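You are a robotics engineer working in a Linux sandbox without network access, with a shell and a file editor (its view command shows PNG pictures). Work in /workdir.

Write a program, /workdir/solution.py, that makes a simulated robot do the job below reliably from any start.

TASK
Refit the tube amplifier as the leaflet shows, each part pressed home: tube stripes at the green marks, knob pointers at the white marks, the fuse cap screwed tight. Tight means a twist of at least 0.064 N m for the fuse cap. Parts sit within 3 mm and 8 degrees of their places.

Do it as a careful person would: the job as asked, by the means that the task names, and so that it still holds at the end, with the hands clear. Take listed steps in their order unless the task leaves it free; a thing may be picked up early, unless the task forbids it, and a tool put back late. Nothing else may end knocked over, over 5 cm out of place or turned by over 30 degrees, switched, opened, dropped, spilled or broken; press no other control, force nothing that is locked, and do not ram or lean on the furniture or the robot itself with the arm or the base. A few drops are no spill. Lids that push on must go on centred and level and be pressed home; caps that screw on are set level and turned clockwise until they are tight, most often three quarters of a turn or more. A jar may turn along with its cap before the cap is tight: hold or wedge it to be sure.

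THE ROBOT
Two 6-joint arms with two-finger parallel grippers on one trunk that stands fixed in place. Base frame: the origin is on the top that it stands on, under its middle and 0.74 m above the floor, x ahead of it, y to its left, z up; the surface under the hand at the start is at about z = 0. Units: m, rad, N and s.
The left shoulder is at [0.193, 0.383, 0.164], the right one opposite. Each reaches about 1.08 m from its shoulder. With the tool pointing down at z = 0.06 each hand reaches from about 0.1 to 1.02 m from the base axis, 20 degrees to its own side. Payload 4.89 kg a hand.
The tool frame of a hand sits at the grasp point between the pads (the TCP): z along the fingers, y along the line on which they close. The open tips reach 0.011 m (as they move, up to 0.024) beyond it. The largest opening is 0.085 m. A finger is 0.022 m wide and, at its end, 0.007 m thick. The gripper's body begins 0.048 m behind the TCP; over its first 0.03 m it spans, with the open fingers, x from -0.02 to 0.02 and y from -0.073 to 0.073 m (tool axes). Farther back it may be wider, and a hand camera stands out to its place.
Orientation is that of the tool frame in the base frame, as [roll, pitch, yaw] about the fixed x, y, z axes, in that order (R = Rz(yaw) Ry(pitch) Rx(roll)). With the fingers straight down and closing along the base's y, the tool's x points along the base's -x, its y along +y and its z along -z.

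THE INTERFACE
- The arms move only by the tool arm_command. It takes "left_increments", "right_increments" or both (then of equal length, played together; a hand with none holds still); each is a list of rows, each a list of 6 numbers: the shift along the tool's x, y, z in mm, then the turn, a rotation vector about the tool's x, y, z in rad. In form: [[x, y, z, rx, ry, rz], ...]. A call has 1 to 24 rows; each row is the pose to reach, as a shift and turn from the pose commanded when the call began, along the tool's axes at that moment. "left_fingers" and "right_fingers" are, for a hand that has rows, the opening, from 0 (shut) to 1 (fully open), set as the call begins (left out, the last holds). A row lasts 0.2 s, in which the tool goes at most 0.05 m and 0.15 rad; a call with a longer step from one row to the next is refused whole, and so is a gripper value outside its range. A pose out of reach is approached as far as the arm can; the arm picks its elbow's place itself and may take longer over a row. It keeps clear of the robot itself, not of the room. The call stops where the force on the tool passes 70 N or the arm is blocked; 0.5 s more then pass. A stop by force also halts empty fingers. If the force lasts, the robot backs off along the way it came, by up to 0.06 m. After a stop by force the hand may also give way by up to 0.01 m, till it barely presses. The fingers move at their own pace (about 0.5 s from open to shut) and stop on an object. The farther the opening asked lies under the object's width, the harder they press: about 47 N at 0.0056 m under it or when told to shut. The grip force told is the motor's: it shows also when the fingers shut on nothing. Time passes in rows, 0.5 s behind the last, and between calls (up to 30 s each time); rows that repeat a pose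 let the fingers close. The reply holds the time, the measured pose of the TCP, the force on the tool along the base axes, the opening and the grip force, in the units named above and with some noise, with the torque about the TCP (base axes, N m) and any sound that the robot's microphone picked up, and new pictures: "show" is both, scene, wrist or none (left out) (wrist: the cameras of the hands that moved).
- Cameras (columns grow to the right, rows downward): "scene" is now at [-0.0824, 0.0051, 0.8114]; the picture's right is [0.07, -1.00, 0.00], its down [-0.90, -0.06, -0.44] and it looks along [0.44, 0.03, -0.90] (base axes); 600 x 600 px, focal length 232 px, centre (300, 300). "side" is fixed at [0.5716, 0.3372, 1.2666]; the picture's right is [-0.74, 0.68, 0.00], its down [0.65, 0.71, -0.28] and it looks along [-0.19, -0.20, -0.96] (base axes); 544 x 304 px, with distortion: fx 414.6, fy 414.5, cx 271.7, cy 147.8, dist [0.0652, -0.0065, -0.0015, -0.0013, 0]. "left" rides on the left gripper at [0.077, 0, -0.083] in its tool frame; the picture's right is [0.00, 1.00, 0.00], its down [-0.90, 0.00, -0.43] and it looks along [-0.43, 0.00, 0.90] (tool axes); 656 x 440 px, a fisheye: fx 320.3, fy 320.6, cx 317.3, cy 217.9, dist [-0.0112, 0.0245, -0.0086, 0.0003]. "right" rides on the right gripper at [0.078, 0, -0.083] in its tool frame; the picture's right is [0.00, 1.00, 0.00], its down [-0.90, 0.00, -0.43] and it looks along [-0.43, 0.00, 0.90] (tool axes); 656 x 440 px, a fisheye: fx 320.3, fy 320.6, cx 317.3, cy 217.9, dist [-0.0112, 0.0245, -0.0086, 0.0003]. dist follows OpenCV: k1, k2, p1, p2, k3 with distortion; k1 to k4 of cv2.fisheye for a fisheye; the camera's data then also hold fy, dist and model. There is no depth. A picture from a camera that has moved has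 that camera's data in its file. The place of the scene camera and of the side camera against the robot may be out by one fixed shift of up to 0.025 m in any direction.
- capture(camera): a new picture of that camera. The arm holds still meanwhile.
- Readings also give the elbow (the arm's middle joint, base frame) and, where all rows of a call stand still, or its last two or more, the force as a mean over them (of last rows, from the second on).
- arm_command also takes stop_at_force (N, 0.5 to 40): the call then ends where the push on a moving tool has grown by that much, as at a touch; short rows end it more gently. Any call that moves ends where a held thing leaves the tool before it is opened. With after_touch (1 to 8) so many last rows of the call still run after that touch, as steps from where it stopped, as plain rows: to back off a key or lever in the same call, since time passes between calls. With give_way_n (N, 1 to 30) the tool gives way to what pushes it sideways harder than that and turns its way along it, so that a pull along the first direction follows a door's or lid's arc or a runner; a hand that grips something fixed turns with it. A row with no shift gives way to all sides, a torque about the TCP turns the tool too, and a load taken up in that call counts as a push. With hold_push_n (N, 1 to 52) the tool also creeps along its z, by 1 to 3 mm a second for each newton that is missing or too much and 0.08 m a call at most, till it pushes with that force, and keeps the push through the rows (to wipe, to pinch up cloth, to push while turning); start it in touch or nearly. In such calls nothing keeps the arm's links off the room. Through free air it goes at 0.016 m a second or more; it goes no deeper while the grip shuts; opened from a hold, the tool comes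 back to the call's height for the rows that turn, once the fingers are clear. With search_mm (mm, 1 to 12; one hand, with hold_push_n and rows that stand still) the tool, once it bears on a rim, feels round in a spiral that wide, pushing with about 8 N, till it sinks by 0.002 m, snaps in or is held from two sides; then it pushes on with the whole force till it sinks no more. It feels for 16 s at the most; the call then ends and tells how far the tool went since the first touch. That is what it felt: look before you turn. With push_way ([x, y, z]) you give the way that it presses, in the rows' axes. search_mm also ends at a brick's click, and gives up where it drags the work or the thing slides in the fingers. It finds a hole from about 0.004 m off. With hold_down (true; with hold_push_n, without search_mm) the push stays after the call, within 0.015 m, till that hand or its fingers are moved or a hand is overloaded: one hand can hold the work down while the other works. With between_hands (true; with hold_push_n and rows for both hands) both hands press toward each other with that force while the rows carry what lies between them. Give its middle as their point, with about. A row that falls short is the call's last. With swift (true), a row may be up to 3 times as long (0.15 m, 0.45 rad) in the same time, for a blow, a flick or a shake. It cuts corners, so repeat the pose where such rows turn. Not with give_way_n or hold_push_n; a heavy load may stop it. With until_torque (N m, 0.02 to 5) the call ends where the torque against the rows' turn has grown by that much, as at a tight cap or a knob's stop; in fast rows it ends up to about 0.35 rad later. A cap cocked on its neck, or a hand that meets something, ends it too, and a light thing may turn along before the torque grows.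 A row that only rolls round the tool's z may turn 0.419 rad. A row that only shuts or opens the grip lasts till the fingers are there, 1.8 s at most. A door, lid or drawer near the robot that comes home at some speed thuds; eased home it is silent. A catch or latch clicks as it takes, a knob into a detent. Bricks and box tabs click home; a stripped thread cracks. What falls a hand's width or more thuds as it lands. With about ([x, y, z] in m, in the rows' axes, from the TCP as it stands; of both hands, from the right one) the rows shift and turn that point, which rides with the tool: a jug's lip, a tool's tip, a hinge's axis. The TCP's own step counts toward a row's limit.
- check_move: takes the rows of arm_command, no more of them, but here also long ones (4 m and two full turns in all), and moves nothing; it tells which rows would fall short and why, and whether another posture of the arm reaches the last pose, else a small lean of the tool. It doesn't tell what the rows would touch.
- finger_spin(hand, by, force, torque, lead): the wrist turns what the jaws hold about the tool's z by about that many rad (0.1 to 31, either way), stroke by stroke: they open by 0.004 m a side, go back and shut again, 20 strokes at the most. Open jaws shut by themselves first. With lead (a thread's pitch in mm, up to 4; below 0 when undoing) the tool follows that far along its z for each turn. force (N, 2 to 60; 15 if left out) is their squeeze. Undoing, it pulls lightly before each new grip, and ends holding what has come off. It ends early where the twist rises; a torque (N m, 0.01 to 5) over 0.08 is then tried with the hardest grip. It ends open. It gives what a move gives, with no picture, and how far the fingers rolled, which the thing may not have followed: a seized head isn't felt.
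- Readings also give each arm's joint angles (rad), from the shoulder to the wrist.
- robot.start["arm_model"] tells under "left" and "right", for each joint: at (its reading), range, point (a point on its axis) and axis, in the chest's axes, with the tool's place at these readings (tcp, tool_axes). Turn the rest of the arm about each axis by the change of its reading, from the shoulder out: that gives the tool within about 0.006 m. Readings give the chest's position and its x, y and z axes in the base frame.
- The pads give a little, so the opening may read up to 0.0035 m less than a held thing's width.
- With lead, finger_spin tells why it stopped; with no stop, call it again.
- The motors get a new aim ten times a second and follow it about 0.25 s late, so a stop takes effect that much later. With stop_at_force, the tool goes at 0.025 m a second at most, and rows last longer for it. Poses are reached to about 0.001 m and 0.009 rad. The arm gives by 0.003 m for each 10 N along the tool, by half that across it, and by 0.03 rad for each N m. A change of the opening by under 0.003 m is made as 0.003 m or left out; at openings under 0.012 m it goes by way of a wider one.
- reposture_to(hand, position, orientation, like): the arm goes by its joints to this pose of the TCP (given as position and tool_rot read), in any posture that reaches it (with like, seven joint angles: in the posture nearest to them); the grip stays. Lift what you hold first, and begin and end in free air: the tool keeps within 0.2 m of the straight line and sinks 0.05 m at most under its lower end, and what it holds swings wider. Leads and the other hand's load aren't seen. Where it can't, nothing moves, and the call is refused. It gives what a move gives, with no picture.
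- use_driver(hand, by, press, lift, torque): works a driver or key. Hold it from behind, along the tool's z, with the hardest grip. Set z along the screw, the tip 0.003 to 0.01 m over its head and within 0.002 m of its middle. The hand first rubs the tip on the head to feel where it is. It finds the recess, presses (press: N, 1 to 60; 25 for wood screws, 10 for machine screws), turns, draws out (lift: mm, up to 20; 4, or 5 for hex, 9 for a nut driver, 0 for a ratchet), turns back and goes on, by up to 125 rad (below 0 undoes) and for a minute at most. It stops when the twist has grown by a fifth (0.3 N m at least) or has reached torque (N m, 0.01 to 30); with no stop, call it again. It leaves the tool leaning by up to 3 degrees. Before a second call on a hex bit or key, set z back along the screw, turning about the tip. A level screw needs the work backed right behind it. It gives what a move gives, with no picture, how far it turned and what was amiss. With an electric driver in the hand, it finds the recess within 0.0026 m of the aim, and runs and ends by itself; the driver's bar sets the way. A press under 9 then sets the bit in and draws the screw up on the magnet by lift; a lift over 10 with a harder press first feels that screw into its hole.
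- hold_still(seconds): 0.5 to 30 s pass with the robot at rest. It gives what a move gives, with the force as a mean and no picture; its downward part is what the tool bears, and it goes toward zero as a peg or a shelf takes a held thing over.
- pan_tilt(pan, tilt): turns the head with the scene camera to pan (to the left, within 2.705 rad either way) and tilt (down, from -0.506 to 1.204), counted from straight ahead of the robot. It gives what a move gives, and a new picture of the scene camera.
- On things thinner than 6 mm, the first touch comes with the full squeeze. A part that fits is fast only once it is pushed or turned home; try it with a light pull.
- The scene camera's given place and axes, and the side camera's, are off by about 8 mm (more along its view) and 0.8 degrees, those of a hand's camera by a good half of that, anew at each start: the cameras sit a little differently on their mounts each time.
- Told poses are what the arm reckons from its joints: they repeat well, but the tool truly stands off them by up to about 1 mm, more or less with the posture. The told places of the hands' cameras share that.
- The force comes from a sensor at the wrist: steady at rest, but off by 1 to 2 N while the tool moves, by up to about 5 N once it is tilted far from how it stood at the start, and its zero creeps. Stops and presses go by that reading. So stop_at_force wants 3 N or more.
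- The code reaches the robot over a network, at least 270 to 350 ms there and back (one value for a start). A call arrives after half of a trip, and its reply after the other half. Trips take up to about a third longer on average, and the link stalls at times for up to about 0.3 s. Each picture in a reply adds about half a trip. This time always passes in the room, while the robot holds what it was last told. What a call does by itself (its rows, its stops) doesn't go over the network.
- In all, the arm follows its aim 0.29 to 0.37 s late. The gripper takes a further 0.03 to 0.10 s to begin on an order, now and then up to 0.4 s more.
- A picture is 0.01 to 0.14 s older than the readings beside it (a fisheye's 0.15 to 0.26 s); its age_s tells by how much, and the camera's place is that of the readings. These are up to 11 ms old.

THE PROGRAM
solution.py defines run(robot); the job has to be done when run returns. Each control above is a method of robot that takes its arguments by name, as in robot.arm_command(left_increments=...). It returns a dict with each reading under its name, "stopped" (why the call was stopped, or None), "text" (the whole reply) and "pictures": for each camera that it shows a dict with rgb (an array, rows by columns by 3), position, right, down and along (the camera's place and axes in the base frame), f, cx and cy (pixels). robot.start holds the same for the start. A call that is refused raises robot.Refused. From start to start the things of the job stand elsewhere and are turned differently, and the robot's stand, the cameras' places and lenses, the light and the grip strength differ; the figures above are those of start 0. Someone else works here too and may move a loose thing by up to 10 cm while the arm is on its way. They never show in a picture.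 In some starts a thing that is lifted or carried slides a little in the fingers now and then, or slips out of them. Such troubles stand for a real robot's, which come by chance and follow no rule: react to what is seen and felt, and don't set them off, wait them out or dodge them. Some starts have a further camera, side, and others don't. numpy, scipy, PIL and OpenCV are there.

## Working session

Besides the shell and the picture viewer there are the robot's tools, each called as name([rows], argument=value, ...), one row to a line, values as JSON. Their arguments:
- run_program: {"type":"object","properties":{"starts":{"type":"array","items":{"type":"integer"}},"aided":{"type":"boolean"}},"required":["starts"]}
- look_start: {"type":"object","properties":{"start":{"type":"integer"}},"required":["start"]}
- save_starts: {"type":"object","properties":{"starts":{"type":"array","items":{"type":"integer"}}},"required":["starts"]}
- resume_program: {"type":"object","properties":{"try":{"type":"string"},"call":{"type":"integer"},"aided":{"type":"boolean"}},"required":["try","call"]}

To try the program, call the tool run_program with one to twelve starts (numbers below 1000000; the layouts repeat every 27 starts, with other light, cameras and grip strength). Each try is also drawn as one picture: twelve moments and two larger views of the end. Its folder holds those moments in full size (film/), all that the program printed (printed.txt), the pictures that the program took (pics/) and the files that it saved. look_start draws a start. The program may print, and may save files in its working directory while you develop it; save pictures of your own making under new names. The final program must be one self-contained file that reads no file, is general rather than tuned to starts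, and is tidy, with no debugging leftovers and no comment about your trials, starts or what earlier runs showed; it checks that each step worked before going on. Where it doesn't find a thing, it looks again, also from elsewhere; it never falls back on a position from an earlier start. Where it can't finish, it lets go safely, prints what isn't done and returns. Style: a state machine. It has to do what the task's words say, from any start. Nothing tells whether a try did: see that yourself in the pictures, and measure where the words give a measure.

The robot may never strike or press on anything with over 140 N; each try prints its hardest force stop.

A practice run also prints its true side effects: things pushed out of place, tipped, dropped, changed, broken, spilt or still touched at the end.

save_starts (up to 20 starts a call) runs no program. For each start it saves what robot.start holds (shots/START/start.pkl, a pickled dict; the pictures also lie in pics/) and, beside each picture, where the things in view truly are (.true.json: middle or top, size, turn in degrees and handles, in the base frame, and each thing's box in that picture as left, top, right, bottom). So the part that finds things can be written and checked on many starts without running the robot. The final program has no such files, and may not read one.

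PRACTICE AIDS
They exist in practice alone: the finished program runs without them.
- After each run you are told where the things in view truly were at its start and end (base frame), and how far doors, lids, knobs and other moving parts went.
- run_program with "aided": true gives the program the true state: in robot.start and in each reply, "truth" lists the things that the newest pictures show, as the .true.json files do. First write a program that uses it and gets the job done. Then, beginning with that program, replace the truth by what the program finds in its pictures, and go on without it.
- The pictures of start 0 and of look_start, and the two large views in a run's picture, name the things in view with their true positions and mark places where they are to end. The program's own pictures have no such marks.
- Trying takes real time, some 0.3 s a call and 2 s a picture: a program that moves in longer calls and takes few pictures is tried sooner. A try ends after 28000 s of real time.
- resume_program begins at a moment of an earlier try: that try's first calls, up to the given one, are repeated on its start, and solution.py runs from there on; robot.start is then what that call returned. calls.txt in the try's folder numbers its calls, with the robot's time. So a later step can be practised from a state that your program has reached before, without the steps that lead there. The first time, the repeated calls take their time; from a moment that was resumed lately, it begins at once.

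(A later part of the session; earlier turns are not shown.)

```bash
cd /workdir; cat src/h_bench.py src/i_room.py
```

```text
# ---------------------------------------------------------------- the bench

LYING = TUBES + ("capacitor", "shield can")
LEAST_SCORE = {"brown tube": 0.35, "black tube": 0.39, "red tube": 0.37, "capacitor": 0.45, "shield can": 0.37,
               "fuse": 0.1, "fuse cap": 0.38, "knob": 0.37}
LEAST_SCORE_IN_RACK = {"brown tube": 0.29, "black tube": 0.19, "red tube": 0.28}
RACK_FLOOR = {"fuse": 0.004, **dict.fromkeys(TUBES, 0.006)}


def standing(kind, place, floor):
    return Part(kind, at_height(place, floor + SHAPES[kind].length / 2), Z)


class Bench:
    """Where the fixtures stand, and which parts lie loose or are fitted."""

    def __init__(self, amplifier):
        self.amplifier, self.rack, self.leaflet = amplifier, None, None
        self.top = self.bare = None
        self.loose, self.fitted, self.mistakes = [], [], []

    def large_solids(self):
        amplifier, leaflet = self.amplifier, self.leaflet
        lean = np.arctan2(LEAFLET_DEPTH, LEAFLET_HEIGHT)
        board = Box(leaflet(np.array([LEAFLET_DEPTH / 2 + 4, 0, LEAFLET_HEIGHT / 2]) * MM), turn(Z, leaflet.angle) @ turn(Y, lean),
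                    np.array([5, LEAFLET_HALF, np.hypot(LEAFLET_DEPTH, LEAFLET_HEIGHT) / 2 + 4]) * MM)
        back = leaflet.box((LEAFLET_DEPTH / 2, -LEAFLET_HALF, 0), (LEAFLET_DEPTH + 50, LEAFLET_HALF + 5, LEAFLET_HEIGHT / 2))
        transformers = [amplifier.box((48, side * 97, 57), (102, side * 163, 117)) for side in (-1, 1)]
        return [amplifier.box((-117, -166, 0), (108, 166, 57)), board, back] + transformers

    def rack_solid(self):
        return self.rack.box((-RACK_HALF, -RACK_HALF, 0), (RACK_HALF, RACK_HALF, RACK_Z / MM))

    def fittings(self):
        """The sockets, clamps, shafts and the fuse holder."""
        sizes = {"brown tube": (17, SOCKET_Z), "black tube": (17, SOCKET_Z), "red tube": (17, SOCKET_Z),
                 "capacitor": (18, CLAMP_Z), "fuse": (8.5, HOLDER_Z), "knob": (5, SHAFT_Z)}
        return [Cylinder(self.amplifier([x * MM, y * MM, DECK_Z]), self.amplifier([x * MM, y * MM, top]), radius * MM)
                for kind, (radius, top) in sizes.items() for x, y in SEATS[kind]]

    def fitted_parts(self):
        return [standing(kind, self.amplifier([x * MM, y * MM, 0]), HOME_Z[kind]) for kind, (x, y) in self.fitted]

    def solids(self, leave_out=None):
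        parts = [solid for part in self.loose + self.fitted_parts() if part is not leave_out for solid in part.solids()]
        return self.large_solids() + [self.rack_solid()] + self.fittings() + POST + parts

    @property
    def in_sight(self):
        return clear_of(self.large_solids() + [self.rack_solid()])

    def sight_of(self, part):
        """A test like in_sight for the points of a loose part, which the other parts may hide as well."""
        others = [solid for thing in self.loose + self.fitted_parts() if thing is not part and gap(thing.middle, part.middle) < 0.2
                  for solid in thing.solids()]
        return clear_of(self.large_solids() + [self.rack_solid()] + others)

    def in_rack(self, part):
        return part.is_upright and np.abs(self.rack.local(part.middle)[:2]).max() < RACK_HALF * MM and part.kind in RACK_FLOOR

    def free_holes(self):
        holes = [self.rack([x * RACK_PITCH, y * RACK_PITCH, 0]) for x, y in product((-1, 0, 1), repeat=2)]
        return [hole for hole in holes if all(gap(hole, part.middle) > 0.02 for part in self.loose)]

    def on_amplifier(self, part):
        return part.middle[2] > DECK_Z and self.large_solids()[0].distance(at_height(part.middle, DECK_Z / 2)) < 0

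    def next_seat(self, kind):
        return SEATS[kind][sum(fitted == kind for fitted, _ in self.fitted)]

    def seat(self, kind, z):
        """The point at this height over the next free seat of a kind."""
        return self.amplifier([*np.multiply(self.next_seat(kind), MM), z])

    def missing(self, kind):
        return len(SEATS[kind]) - sum(part.kind == kind for part in self.loose + self.fitted_parts())

    def least_score(self, part):
        """How well a part has to fit the views of a survey to be believed."""
        return (LEAST_SCORE_IN_RACK if part.kind in TUBES and self.in_rack(part) else LEAST_SCORE)[part.kind]

    def is_possible(self, part):
        """Whether a part is over the table and in nothing else."""
        core = np.array([part.at(share * part.shape.length) for share in (0.3, 0.5, 0.7)])
        return read_map(self.top, part.middle) and all(solid.distance(core).min() > 0.4 * part.shape.radius for solid in self.solids())

    def refutations(self, part):
        """How often a closer look has shown that there is no such part at this place."""
        return sum(wrong.kind == part.kind and gap(wrong.middle, part.middle) < 0.01 for wrong in self.mistakes)

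    def accept(self, candidates):
        """Add the best of these fits, as far as parts of their kinds are missing."""
        for part in sorted(candidates, key=lambda part: self.refutations(part) + self.least_score(part) - part.score):
            if part.score > self.least_score(part) and self.missing(part.kind) and self.is_possible(part):
                self.loose.append(part)

    def find_in_rack(self, views):
        """Add the tubes and the fuse that stand in the rack's holes."""
        self.accept([fit_upright(standing(kind, hole, RACK_FLOOR[kind]), views, MM, self.in_sight)
                     for hole in self.free_holes() for kind in TUBES if self.missing(kind)])
        holes = self.free_holes()
        if self.missing("fuse") and holes:
            table = TableMap(views, RACK_Z)
            wood = [table.colour("wood")[np.linalg.norm((table.points - hole)[..., :2], axis=-1) < 9 * MM].mean() for hole in holes]
            self.loose.append(standing("fuse", holes[np.argmax(wood)], RACK_FLOOR["fuse"]))

    def unclaimed(self, table):
        """The places of a map that lie over the table top and in nothing known."""
        return self.top & np.all([solid.distance(table.points) > 4 * MM for solid in self.solids()], 0)

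    def find_flat(self, views, table, spare):
        """Add parts that stand or lie flat on the table, from so many more guesses than there are parts missing."""
        allowed, fits = self.unclaimed(table), []
        for kind in filter(self.missing, SEATS):
            count = self.missing(kind) + spare
            if kind in LYING:
                guesses = table.guesses(kind, lying_axes(kind, SHAPES[kind].resting_rise), 0.0, allowed, count)
                fits += [fit_resting(guess, views, 4 * MM, self.in_sight) for guess in guesses]
            elif kind != "fuse":
                guesses = table.guesses(kind, [Z], 0.0, allowed, count) if kind == "knob" else cap_guesses(views, allowed, count)
                fits += [fit_upright(guess, views, 3 * MM, self.in_sight) for guess in guesses]
        self.accept(fits)

    def find_leaning(self, views):
        table = TableMap(views, 0.028, self.large_solids())
        allowed = self.unclaimed(table)
        self.accept([fit_resting(guess, views, 5 * MM, self.in_sight, lean=0.2)
                     for kind in filter(self.missing, LYING) for rise in (-0.7, -0.3, 0.3, 0.7)
                     for guess in table.guesses(kind, lying_axes(kind, rise), 0.0, allowed, 2)])

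    def refit(self, part, views, reach, either_way=False):
        """A loose part, fitted anew to these views, if asked also with its ends swapped."""
        in_sight, lean = self.sight_of(part), 0.004 + 0.2 * abs(part.axis[2])
        if part.is_upright:
            freedom, doubt, best = upright, (MM, MM), fit_upright(part, views, reach, in_sight)
        else:
            fits = [fit_resting(way, views, reach, in_sight, lean) for way in ([part, part.reversed()] if either_way else [part])]
            freedom, doubt, best = resting, (MM, MM, 0.03, lean), max(fits, key=lambda found: found.score)
        unmoved = replace(part if part.axis @ best.axis > 0 else part.reversed(), score=best.score)
        return best_polished([best, unmoved], views, freedom, np.array(doubt), in_sight)

    def survey(self, views):
        """Find the rack, the leaflet and all loose parts anew."""
        self.rack, self.leaflet = find_rack(views)[0], find_leaflet(views, self.amplifier)[0]
        self.top, self.bare = find_table(views)
        self.loose = []
        self.find_in_rack(views)
        table = TableMap(views, 0.015, self.large_solids())
        for spare in (2, 6):
            self.find_flat(views, table, spare)
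        if any(map(self.missing, LYING)):
            self.find_leaning(views)


# ---------------------------------------------------------------- room to move

REST_POSTURES = [np.array([pan, lift, elbow, lift + elbow, np.pi / 2, 0.0])
                 for pan, lift, elbow in ((-0.9, -0.25, 1.65), (-1.7, -0.1, 1.5), (-2.8, 0.15, 1.35))]
TRAVEL_MARGIN, LINK_MARGIN, SELF_MARGIN = 0.022, 0.008, 0.03


class Obstacles:
    def __init__(self, solids):
        self.solids = solids
        skins = [solid.skin() for solid in solids]
        self.low = np.array([skin.min(0) for skin in skins]) - 2 * MM
        self.high = np.array([skin.max(0) for skin in skins]) + 2 * MM

    def distances(self, points, enough):
        """How far each point is from the nearest solid, or enough if it is farther."""
        flat = points.reshape(-1, 3).T.copy()
        distances = np.full(flat.shape[1], float(enough))
        low, high = self.low - enough, self.high + enough
        for k in np.flatnonzero(((flat.min(1) < high) & (flat.max(1) > low)).all(1)):
            near = ((flat > low[k, :, None]) & (flat < high[k, :, None])).all(0)
            if near.any():
                distances[near] = np.minimum(distances[near], self.solids[k].distance(flat.T[near]))
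        return distances.reshape(points.shape[:-1])

    def room(self, points, enough):
        return self.distances(points, enough).min()

    def link_room(self, hand, joints, enough):
        """For rows of joint angles, how near the arm's links above the shoulder come, less their margin."""
        rooms = [self.distances(np.linspace(end, start, count, endpoint=k > 0), enough + radius + LINK_MARGIN).min(0) - radius - LINK_MARGIN
                 for k, ((start, end, radius), count) in enumerate(zip(forward(hand, joints)[2], (7, 4, 10, 4, 4, 4)))]
        return np.min(rooms, 0)


def carried_points(opening, load=None):
    """Points of the gripper and its load, in tool axes."""
    return np.vstack([hand_points(round(opening / MM), 20)] + [solid.skin(3) for solid in (load.solids() if load else [])])


def self_room(hand, joints):
    """For rows of joint angles, how near the wrist and the gripper come to the arm's own upper arm and shoulder."""
    tcps, axes, links = forward(hand, joints)
    balls = [(hand_points(round(WIDEST / MM), 45) @ axes.transpose(0, 2, 1) + tcps[:, None], 0.0)]
    balls += [(np.linspace(start, end, 4, axis=1), radius) for start, end, radius in links[3:6]]
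    room = np.inf
    for (points, thickness), (start, end, radius) in product(balls, (links[0], links[6], links[7])):
        along, offsets = (end - start)[:, None], points - start[:, None]
        share = np.clip((offsets * along).sum(-1, keepdims=True) / (along ** 2).sum(-1, keepdims=True), 0, 1)
        room = np.minimum(room, np.linalg.norm(offsets - share * along, axis=-1).min(1) - radius - thickness)
    return room


def sweep(start, end, step):
    """Rows of joint angles on the straight line between two postures."""
    return np.linspace(start, end, int(np.abs((end - start) * (1, 1, 1, 0.6, 0.6, 0.3)).max() / step) + 2)


def find_route(hand, start, goal, points, obstacles):
    """Waypoints in joint space that keep the arm and these points of its tool clear, or None."""
    def room(joints):
        tcps, axes, _ = forward(hand, joints)
        tool = obstacles.distances(tcps[:, None] + points @ axes.transpose(0, 2, 1), TRAVEL_MARGIN).min(1)
        return np.min([tool, obstacles.link_room(hand, joints, TRAVEL_MARGIN), self_room(hand, joints) + TRAVEL_MARGIN - SELF_MARGIN], 0)

    def is_clear(*waypoints):
        joints = np.vstack([sweep(a, b, 0.04) for a, b in zip(waypoints, waypoints[1:])])
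        needed = [end_room - 2 * MM + 0.02 * np.abs(joints - end)[:, :4].max(1) for end, end_room in zip((start, goal), ends)]
        needed = np.minimum(np.minimum(*needed), TRAVEL_MARGIN - 2 * MM)
        return all((room(joints[rows]) >= needed[rows]).all() for rows in (slice(None, None, 5), slice(None)))

    def raised(joints, z):
        pose = poses_at(hand, joints)[0]
        lifted = pose.shifted(max(z - pose.position[2], 0) * Z).joints
        return joints if lifted is None else lifted

    ends = room(np.array([start, goal]))
    for z in (0.0, 0.16, 0.24, 0.32, 0.4):
        first, last = raised(start, z), raised(goal, z)
        for waypoints in ([start, first, goal], [start, last, goal], [start, first, last, goal]):
            if is_clear(*waypoints):
                return waypoints
    first, last = (next(raised(end, z) for z in (0.32, 0.24, 0.16, 0.0) if not z or is_clear(end, raised(end, z))) for end in (start, goal))
    random = np.random.default_rng(0)
    for spread in np.linspace(0.1, 0.9, 200):
        via = np.clip(first + (last - first) * random.random(6) + spread * random.normal(size=6) * (1, 1, 1, 0.5, 0.5, 1), *JOINT_RANGE.T)
        if is_clear(via, via) and is_clear(first, via) and is_clear(via, last):
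            return [start, first, via, last, goal]
    return None
```

```bash
cd /workdir; cat src/j_plan.py src/k_arms.py
```

```text
# ---------------------------------------------------------------- planning

# How far over a part's foot the TCP lies when the part hangs from the fingers, and where they may take it from the side.
TOP_GRIP = {"brown tube": 0.084, "black tube": 0.088, "red tube": 0.068, "capacitor": 0.062, "shield can": 0.077,
            "fuse": 0.0435, "fuse cap": 0.0355, "knob": 0.03}
SIDE_GRIPS = {"brown tube": (25, 45, 70), "black tube": (42, 34, 26, 50, 58, 66, 74, 82), "red tube": (22, 30, 38, 46, 54),
              "capacitor": (16, 10, 22, 30, 38, 46, 52), "shield can": (28, 20, 12, 36, 46, 56, 68)}
MARK_HEADING = {"knob": 0.0, **dict.fromkeys(TUBES, np.pi)}
STRIPE_IN_VIEW = np.radians(50)
SPARES = (16 * MM, 11 * MM, 7 * MM)
RELEASE_SPARE, APPROACH, STAND_OFF = 7 * MM, 0.04, 0.06
ROOMY, TIGHT, DETOUR = 6 * MM, 1.2 * MM, 5.0
MEETING_PLACES = np.array([(0.31, 0.0, 0.31), (0.27, 0.0, 0.33), (0.35, 0.0, 0.35)])
FLOOR = Frame(np.zeros(3), 0.0).box((-1000, -1500, -100), (1500, 1500, -3))
UNSURVEYED = [Frame(np.zeros(3), 0.0).box(*corners) for corners in (((280, -700, 0), (900, 700, 190)), ((610, -700, 0), (900, 700, 280)))]


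def cheapest(options, extra_cost):
    """Of pairs (cost, option), the option that costs least once its extra cost is added, and that total."""
    best, least = None, np.inf
    for cost, option in sorted(options, key=lambda pair: pair[0]):
        if cost >= least:
            break
        total = cost + extra_cost(option)
        if total < least:
            best, least = option, total
    return best, least


def crowding(obstacles, *poses):
    """What it costs to bring a gripper so near to the obstacles; infinite where it would touch them."""
    for pitch, pose in product((20, 7), poses):
        if obstacles.room(pose.points(pitch), TIGHT) < TIGHT:
            return np.inf
    return 3 * (1 - min(obstacles.room(pose.points(7), ROOMY) for pose in poses) / ROOMY) ** 2


def hangs(load):
    """Whether a load points out of the fingers, foot first."""
    return load.axis[2] < -0.9


def mark_in_view(load):
    """Whether the hand's camera sees the mark of a hanging load."""
    return load.mark is not None and (load.kind == "knob" or abs(heading(load.mark)) < STRIPE_IN_VIEW)


def top_grip(hand, part, toward, spare=0.0, tilt=0.0):
    """A grip along a part's axis, with the camera on the side toward this direction."""
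    pose = Pose(hand, part.at(TOP_GRIP[part.kind]), frame_about(-part.axis, toward) @ turn(Y, tilt))
    return replace(pose, opening=grip_width(part.relative(pose)) + spare)


def side_grip(hand, part, way):
    """A grip across a part near its foot, with the fingers pointing this way and the camera beyond the foot."""
    pose = Pose(hand, part.at(SIDE_GRIPS[part.kind][0] * MM), frame_about(way, -part.axis)).backed(6 * MM)
    return replace(pose, opening=grip_width(part.relative(pose)) + SPARES[0])


def carrying(hand, load, part, way):
    """The pose that holds a load where this part is.  The camera of a hanging load, or else the fingers, point this way."""
    axes = frame_about(part.axis, way) @ frame_about(load.axis, X if hangs(load) else Z).T
    return Pose(hand, part.middle - axes @ load.middle, axes, grip_width(load))


def placing(hand, load, foot, angle):
    """The pose that holds a load upright with its foot at this point and its mark, or else the camera, toward this heading."""
    axes = turn(Z, angle) @ frame_about(load.axis, X if load.mark is None else load.mark).T
    return Pose(hand, foot - axes @ load.at(0.0), axes, grip_width(load))


def following(pose, before, after):
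    """A pose that was planned for a part, carried along to where the part is now."""
    swing = Rotation.from_rotvec(np.cross(before.axis, after.axis)).as_matrix()
    return replace(pose, position=after.middle + swing @ (pose.position - before.middle), axes=swing @ pose.axes)


def top_grips(part):
    """Ways to grip a standing part, each with its cost."""
    best = np.pi if part.mark is None else heading(part.mark) + np.pi - MARK_HEADING[part.kind]
    return [(0.4 * abs(off) + 0.4 * rank + 5 * abs(tilt), top_grip(hand, part, level(best + off), spare, tilt))
            for hand, off, (rank, spare), tilt in product(HANDS, np.radians(np.arange(-180, 180, 10)), enumerate(SPARES), (0, 0.17, -0.17, 0.35, -0.35))]


def side_grips(part):
    """Ways to grip a lying part, each with its cost.  The camera is best on the side of the foot."""
    grips = []
    for (order, height), flip, tilt, lean in product(enumerate(SIDE_GRIPS[part.kind]), (0, 1), np.radians([0, 15, -15, 30, -30, 45, -45]),
                                                     np.radians([0, 7, -7, 14, -14])):
        pose = Pose(None, part.at(height * MM), turn(part.axis, lean) @ facing(heading(part.axis) + flip * np.pi, tilt))
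        width = grip_width(part.relative(pose.backed(0.01)))
        for rank, spare in enumerate(SPARES):
            lowest = pose(np.array(list(product((-11 * MM, 11 * MM), (width + spare) / 2 * np.array([-1, 1]) + (-7 * MM, 7 * MM), [finger_reach(width)]))))
            depth = max(6 * MM, (3.2 * MM - lowest[:, 2].min()) / -pose.axes[2, 2])
            if depth < 17.5 * MM:
                cost = 0.1 * order + 0.8 * flip + abs(tilt) + 3 * abs(lean) + 0.4 * rank
                grips += [(cost, replace(pose.backed(depth), hand=hand, opening=width + spare)) for hand in HANDS]
    return grips


def can_take_over(load):
    """Whether a grip from the side leaves the other hand room at the part's top."""
    holder, taker = Pose(None, np.zeros(3), np.eye(3), grip_width(load) + RELEASE_SPARE), top_grip(None, load, Z, SPARES[0])
    return crowding(Obstacles(holder.boxes()), taker, taker.backed(APPROACH)) < 1


class Planner:
    """Chooses poses for the hands that the arms can reach and that keep clear of what is on the bench."""

    def __init__(self, bench):
        self.bench, self.avoided = bench, []
        self.resting = {hand: [Obstacles(link_solids(hand, joints) + poses_at(hand, joints)[0].boxes()) for joints in REST_POSTURES] for hand in HANDS}

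    def avoid(self, pose):
        """Keep away from a pose that did not work out."""
        if pose.joints is not None:
            self.avoided.append(pose)

    def solids(self, leave_out=None):
        if self.bench.rack is None:
            return UNSURVEYED + POST + [FLOOR]
        return self.bench.solids(leave_out) + [FLOOR, self.bench.amplifier.box((450, -1500, 0), (600, 1500, 1500))]

    def obstacles(self, leave_out=None):
        return Obstacles(self.solids(leave_out))

    def clear_rests(self, *poses):
        """The rest postures in which the other arm keeps clear of these poses."""
        hand, joints = poses[0].hand, np.array([pose.joints for pose in poses])
        points = np.array([pose.points(20) for pose in poses])
        return (posture for posture, arm in zip(REST_POSTURES, self.resting[other(hand)])
                if min(arm.room(points, 1.0), arm.link_room(hand, joints, 1.0).min()) > TRAVEL_MARGIN)

    def can_reach(self, obstacles, *poses):
        if any(pose.joints is None for pose in poses):
            return False
        hand, joints = poses[0].hand, np.array([pose.joints for pose in poses])
        return (all(failed.hand != hand or np.abs(joints - failed.joints).max(1).min() > 0.25 for failed in self.avoided)
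                and self_room(hand, joints).min() > SELF_MARGIN / 3 and obstacles.link_room(hand, joints, ROOMY).min() > 0
                and any(True for _ in self.clear_rests(*poses)))

    def cost(self, obstacles, *poses):
        """What it costs to go to these poses of one hand; infinite where it can't."""
        if poses[0].joints is None:
            return np.inf
        cost = crowding(obstacles, *poses)
        if cost == np.inf or not self.can_reach(obstacles, *poses, poses[-1].shifted(0.05 * Z)):
            return np.inf
        hand, joints = poses[0].hand, np.array([pose.joints for pose in poses])
        return cost + max(0.0, 1.5 * (poses[0].position * MIRROR[hand])[1]) + max(0.0, 200 * (SELF_MARGIN - self_room(hand, joints).min()))

    def lifted(self, pose, load):
        """The lowest pose over this one from which the hand can travel."""
        obstacles, points = self.obstacles(), carried_points(pose.opening, load)
        for _ in range(12):
            higher = pose.shifted(0.02 * Z)
            if obstacles.room(pose(points), 1.5 * TRAVEL_MARGIN) > TRAVEL_MARGIN or higher.joints is None:
                break
            pose = higher
        return pose

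    def viewpoint(self, part, angle, tilt, in_sight):
        """A pose from which a camera looks closely at a part, about toward this heading, or None."""
        obstacles, options = self.obstacles(), []
        for hand, off, distance, steeper in product(HANDS, np.radians(np.arange(-180, 180, 20)), (0.18, 0.22, 0.27, 0.33), (0.0, 0.25, 0.5)):
            axes = facing(angle + off, tilt + steeper)
            pose = Pose(hand, part.middle - axes @ (CAMERA_PLACE + distance * CAMERA_AXES[:, 2]), axes)
            options.append((abs(off) + 6 * distance + steeper, pose))
        targets = np.array([part.at(share * part.shape.length) for share in (0.2, 0.5, 0.8)]) + 0.5 * part.shape.radius * Z

        def extra_cost(pose):
            if obstacles.room(pose.points(20), 0.016) < 0.015:
                return np.inf
            return self.cost(obstacles, pose) + 2 * (1 - in_sight(targets, pose(CAMERA_PLACE)).mean())

        return cheapest(options, extra_cost)[0]

    def overview(self, hand, load):
        """A pose from which the camera sees the amplifier's landmarks past the load, or None."""
        obstacles, amplifier, options = self.obstacles(), self.bench.amplifier, []
        side = 0.6 * amplifier.local(self.bench.seat(load.kind, 0.0))[1]
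        for x, off in product((-0.02, 0.03, 0.08), np.radians([0, 25, -25, 50, -50])):
            pose = Pose(hand, amplifier([x, side, 0.2]), facing(amplifier.angle + off, 0.15), grip_width(load))
            options.append((abs(off) + 10 * x, self.lifted(pose, load)))
        return cheapest(options, lambda pose: self.cost(obstacles, pose))[0]

    def grip(self, part, leave_out):
        """The best grip on a loose part, or None, and its cost.  A grip that doesn't lead on to the seat costs a detour."""
        obstacles = self.obstacles(leave_out)

        def extra_cost(pose):
            cost, load = self.cost(obstacles, pose, pose.backed(APPROACH / 2), pose.backed(APPROACH)), part.relative(pose)
            if cost == np.inf or (self.seating(pose.hand, load, obstacles) if hangs(load) else can_take_over(load)):
                return cost
            return cost + DETOUR

        return cheapest(top_grips(part) if part.is_upright else side_grips(part), extra_cost)

    def seating_cost(self, hand, load, angle, obstacles):
        pose = placing(hand, load, self.bench.seat(load.kind, RELEASE_Z[load.kind]), angle).opened(RELEASE_SPARE)
        return self.cost(obstacles, pose, pose.shifted(0.05 * Z))

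    def seating(self, hand, load, obstacles):
        """The headings for placing a load on its seat, or an empty list.  A cap has several, through which it turns clockwise."""
        ahead = self.bench.amplifier.angle
        if load.kind == "fuse cap":
            angles = ahead - np.radians(np.arange(0, 360, 5))
            free = np.tile([self.seating_cost(hand, load, angle, obstacles) < 1.5 for angle in angles], 2)
            runs = ndimage.find_objects(ndimage.label(free)[0])
            longest = max(runs, key=lambda run: min(free[run].sum(), 20) + np.cos(angles[run[0].start % 72] - ahead - np.pi), default=slice(0))
            return list(np.tile(angles, 2)[longest][:24]) if free[longest].sum() > 3 else []
        if load.kind not in MARK_HEADING:
            options = [(0.5 * abs(off), ahead + np.pi + off) for off in np.radians(np.arange(-180, 180, 10))]
        else:
            options = [(0.0, ahead + MARK_HEADING[load.kind])] if mark_in_view(load) else []
        best = cheapest(options, lambda angle: self.seating_cost(hand, load, angle, obstacles))[0]
        return [] if best is None else [best]

    def meeting(self, hand, load):
        """The pose in which a hand holds its load out and the one in which the other hand would take it, or None.

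        The hands form a V: the part slants up toward the one at its top, and the other points down at its side."""
        obstacles, toward = self.obstacles(), MIRROR[hand][1] * (-Y if hangs(load) else Y)
        axis, way = unit(toward + Z), unit(toward - Z)
        for place in MEETING_PLACES:
            part = Part(load.kind, place - load.shape.length / 2 * axis, axis)
            holding = carrying(hand, load, part, way)
            taking = side_grip(other(hand), part, way) if hangs(load) else top_grip(other(hand), part, way, SPARES[0])
            if all(self.can_reach(obstacles, pose, pose.backed(STAND_OFF)) and crowding(obstacles, pose) == 0 for pose in (holding, taking)):
                return holding, taking
        return None

    def taking(self, holder, part, toward):
        """The grip on the top of a part that the holder holds out, with the camera as near to this side as there is room for."""
        obstacles = Obstacles(holder.opened(RELEASE_SPARE).boxes() + link_solids(holder.hand, holder.joints))
        best = top_grip(other(holder.hand), part, toward, SPARES[0])
        options = [(abs(off), best.rolled(off)) for off in np.radians(np.arange(-180, 180, 10))]

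        def extra_cost(pose):
            way = [pose.backed(share * STAND_OFF) for share in (0, 0.5, 1)]
            return crowding(obstacles, *way) if self.can_reach(obstacles, *way) else np.inf

        return cheapest(options, extra_cost)[0]

    def setting_down(self, hand, load):
        """A pose that puts a load in a free hole of the rack or on a bare patch of the table, or None."""
        bench, obstacles, shape = self.bench, self.obstacles(), load.shape
        if hangs(load) and load.kind in RACK_FLOOR:
            places = [(0.0, standing(load.kind, hole, RACK_FLOOR[load.kind]).middle) for hole in bench.free_holes()]
        else:
            points = table_points(0.02, MAP_STEP)[::12, ::12]
            bare = (ndimage.distance_transform_edt(bench.bare & bench.top) * MAP_STEP)[::12, ::12]
            room = np.minimum(Obstacles(bench.solids()).distances(points, 0.12), bare + 0.03)
            height = shape.length / 2 if hangs(load) else shape.support(shape.resting_rise)
            places = [(20 * (0.12 - clear) + 2 * gap(point, (0.35, 0)), at_height(point, height))
                      for point, clear in zip(points.reshape(-1, 3), room.ravel()) if clear > shape.length / 2 + 0.02]
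        options = []
        for (cost, middle), angle, drop in product(sorted(places, key=lambda pair: pair[0])[:150], np.radians(np.arange(-180, 180, 45)), (0, 0.01, 0.025)):
            axis = Z if hangs(load) else turn(np.cross(level(angle), Z), shape.resting_rise) @ level(angle)
            pose = carrying(hand, load, Part(load.kind, middle + drop * Z, axis), -level(angle) if hangs(load) else -Z)
            options.append((cost + 0.1 * abs(angle) + 800 * drop, pose))
        return cheapest(options, lambda pose: self.cost(obstacles, pose.opened(SPARES[0]), pose.opened(SPARES[0]).backed(APPROACH)))[0]

    def nudge(self, part):
        """The first and last pose of shut fingers that push a lying part lengthwise to where it can be gripped, and the part there."""
        obstacles = self.obstacles(part)
        body = np.vstack([solid.skin() for solid in part.solids()])
        for distance, skew, end in product(np.arange(0.02, 0.17, 0.02), np.radians([0, 6, -6, 14, -14, 22, -22]), (-1, 1)):
            way = level(heading(end * part.axis) + skew)
            passed = body + np.linspace(0, distance, 9)[:, None, None] * way
            pushed = replace(part, middle=part.middle + distance * way)
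            if obstacles.room(passed[passed[..., 2] > 2 * MM], MM) < -3 * MM or not read_map(self.bench.top, pushed.middle):
                continue
            behind = at_height(part.middle - (part.shape.length / 2 + 0.019) * way, 8 * MM)
            options = [(2 * abs(lean) + abs(rake), Pose(hand, behind, turn(np.cross(Z, way), rake) @ facing(heading(way) + side, lean), 0.0).backed(finger_reach(0.0)))
                       for hand, side, lean, rake in product(HANDS, (np.pi / 2, -np.pi / 2), np.radians(np.arange(-30, 31, 6)), np.radians([0, -15, -30]))]
            stroke = lambda first: [first.shifted(share * (distance + 0.01) * way) for share in np.linspace(0, 1, 5)]
            first = cheapest(options, lambda pose: self.cost(obstacles, *stroke(pose)))[0]
            if first and self.grip(pushed, part)[0]:
                return first, stroke(first)[-1], pushed
        return None


# ---------------------------------------------------------------- driving the arms

ROW_SHIFT, ROW_TURN, ROWS_PER_CALL = 0.044, 0.13, 22


class Setback(Exception):
    """A step did not work out."""


class Dropped(Setback):
    """A load has left its hand."""


class OutOfReach(Setback):
    def __init__(self, pose):
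        super().__init__(f"the {pose.hand} arm fell short of {pose.position.round(3)}")
        self.pose = pose


def stations(rows):
    """Shares of a way that is so many rows long.  The last steps are short, so that the arm settles on its aim."""
    left = np.r_[np.linspace(rows, 0.27, max(int(np.ceil(rows - 0.27)), 0) + 1)[1:], 0.09, 0.0]
    return 1 - left[left < rows] / rows if rows > 0 else np.ones(1)


class Arms:
    """The robot's two arms: their state, their loads, their cameras and their moves."""

    def __init__(self, robot):
        self.robot, self.reading = robot, dict(robot.start)
        self.cameras = {hand: Camera() for hand in HANDS}
        self.load = dict.fromkeys(HANDS)
        self.snaps = 0

    def pose(self, hand):
        axes = Rotation.from_euler("xyz", self.reading[f"{hand}_tool_rot"]).as_matrix()
        return Pose(hand, np.array(self.reading[f"{hand}_position"], float), axes, self.reading[f"{hand}_grip_width"])

    def joints(self, hand):
        joints = self.pose(hand).joints
        return np.delete(self.reading[f"{hand}_joint angles"], 2) if joints is None else joints

    def twist(self, hand):
        """The torque with which the tool turns its load clockwise, seen from above."""
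        return self.reading[f"{hand}_wrist_torque"][2]

    def carried(self, hand):
        """The hand's load in the base frame."""
        return self.load[hand].moved(self.pose(hand))

    def solids(self, hand):
        return link_solids(hand, self.joints(hand)) + self.pose(hand).boxes() + (self.carried(hand).solids() if self.load[hand] else [])

    def note(self, reply):
        """Take in the readings of a reply, and notice a load that has left its hand."""
        self.reading.update(reply)
        self.snaps += "heard: snap" in reply["text"]
        for hand, load in self.load.items():
            if load and self.pose(hand).opening < 0.5 * grip_width(load):
                self.load[hand] = None
                raise Dropped(f"the {load.kind} slipped out of the {hand} hand")

    def look(self, hand):
        """Take a picture.  Only the palm can hide a load; any part of the robot can hide what is on the table."""
        self.note(self.robot.capture(camera=hand))
        *fingers, palm = self.pose(hand).bodies()[:11]
        links = POST + link_solids(hand, self.joints(hand)) + link_solids(other(hand), self.joints(other(hand)))
        rest = fingers + self.pose(other(hand)).bodies() + [link.skin() for link in links]
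        return View(self.cameras[hand], self.reading["pictures"][hand], self.pose(hand).position,
                    [palm] if any(self.load.values()) else [palm] + rest)

    def play(self, poses, opening=None, **options):
        """Take a tool through these poses.  Returns whether the robot stopped on the way."""
        hand = poses[0].hand
        if opening is not None:
            options[f"{hand}_fingers"] = float(np.clip(opening / WIDEST, 0, 1))
        for first in range(0, len(poses), ROWS_PER_CALL):
            start, batch = self.pose(hand), poses[first:first + ROWS_PER_CALL]
            rows = [np.r_[(pose.position - start.position) @ start.axes / MM, rotvec(start.axes.T @ pose.axes)].tolist() for pose in batch]
            try:
                self.note(self.robot.arm_command(**{f"{hand}_increments": rows}, **options))
            except self.robot.Refused as refusal:
                raise Setback(f"the {hand} arm refused a move: {refusal}") from None
            if "out of reach" in self.reading["text"] and not self.pose(hand).is_near(batch[-1], 3 * MM):
                raise OutOfReach(poses[-1])
            if self.reading["stopped"]:
                return True
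        return False

    def line(self, goal, step=ROW_SHIFT, **options):
        """Move a tool in a straight line, by this much a row.  Returns whether the robot stopped on the way."""
        start = self.pose(goal.hand)
        shift, swing = goal.position - start.position, rotvec(goal.axes @ start.axes.T)
        shares = stations(max(np.linalg.norm(shift) / step, np.linalg.norm(swing) / ROW_TURN))
        return self.play([Pose(goal.hand, start.position + share * shift, turn(swing, share) @ start.axes) for share in shares], **options)

    def approach(self, goal):
        """Move a tool in a straight line that is meant to be free, but stop at a touch."""
        if self.line(goal, 0.02, stop_at_force=8):
            raise Setback(f"the {goal.hand} hand touched something on its way")

    def follow(self, hand, waypoints, opening=None):
        """Move an arm along straight lines in joint space."""
        poses = []
        for start, end in zip(waypoints, waypoints[1:]):
            joints = sweep(start, end, 0.01)
            tcps, axes, _ = forward(hand, joints)
            turns = Rotation.from_matrix(axes[1:] @ axes[:-1].transpose(0, 2, 1)).magnitude()
            rows = np.r_[0, np.cumsum(np.maximum(np.linalg.norm(np.diff(tcps, axis=0), axis=1) / ROW_SHIFT, turns / ROW_TURN))]
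            if rows[-1] > 1e-3:
                poses += poses_at(hand, np.stack([np.interp(stations(rows[-1]) * rows[-1], rows, angles) for angles in joints.T], -1))
        if self.play(poses or [self.pose(hand)], opening):
            raise Setback(f"the {hand} arm was stopped on its way: {self.reading['stopped']}")

    def push(self, hand, force, poses=None, **options):
        """Push straight down with this force while the tool stands still or goes through these poses."""
        pose = self.pose(hand)
        return self.play(poses or [pose] * 3, hold_push_n=force, push_way=(-Z @ pose.axes).tolist(), **options)

    def press(self, hand, forces):
        """Push down ever harder till something snaps.  Returns whether it did."""
        for force in forces:
            if not self.snaps:
                self.push(hand, force)
        return self.snaps > 0

    def set_fingers(self, hand, opening):
        self.play([self.pose(hand)] * 2, opening)

    def grip(self, hand, part):
        """Shut the fingers on a part that lies between them, and check that they hold it."""
        opening = self.pose(hand).opening
        self.set_fingers(hand, 0.0)
        load = part.relative(self.pose(hand))
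        load = replace(load, middle=load.middle * (1, 0, 1), axis=unit(load.axis * (1, 0, 1)))
        if not -3.5 * MM < self.pose(hand).opening - grip_width(load) < 4 * MM:
            self.set_fingers(hand, opening)
            raise Setback(f"the {hand} hand did not get hold of the {part.kind}")
        self.load[hand] = load

    def let_go(self, hand, spare):
        self.load[hand] = None
        self.set_fingers(hand, self.pose(hand).opening + spare)
```

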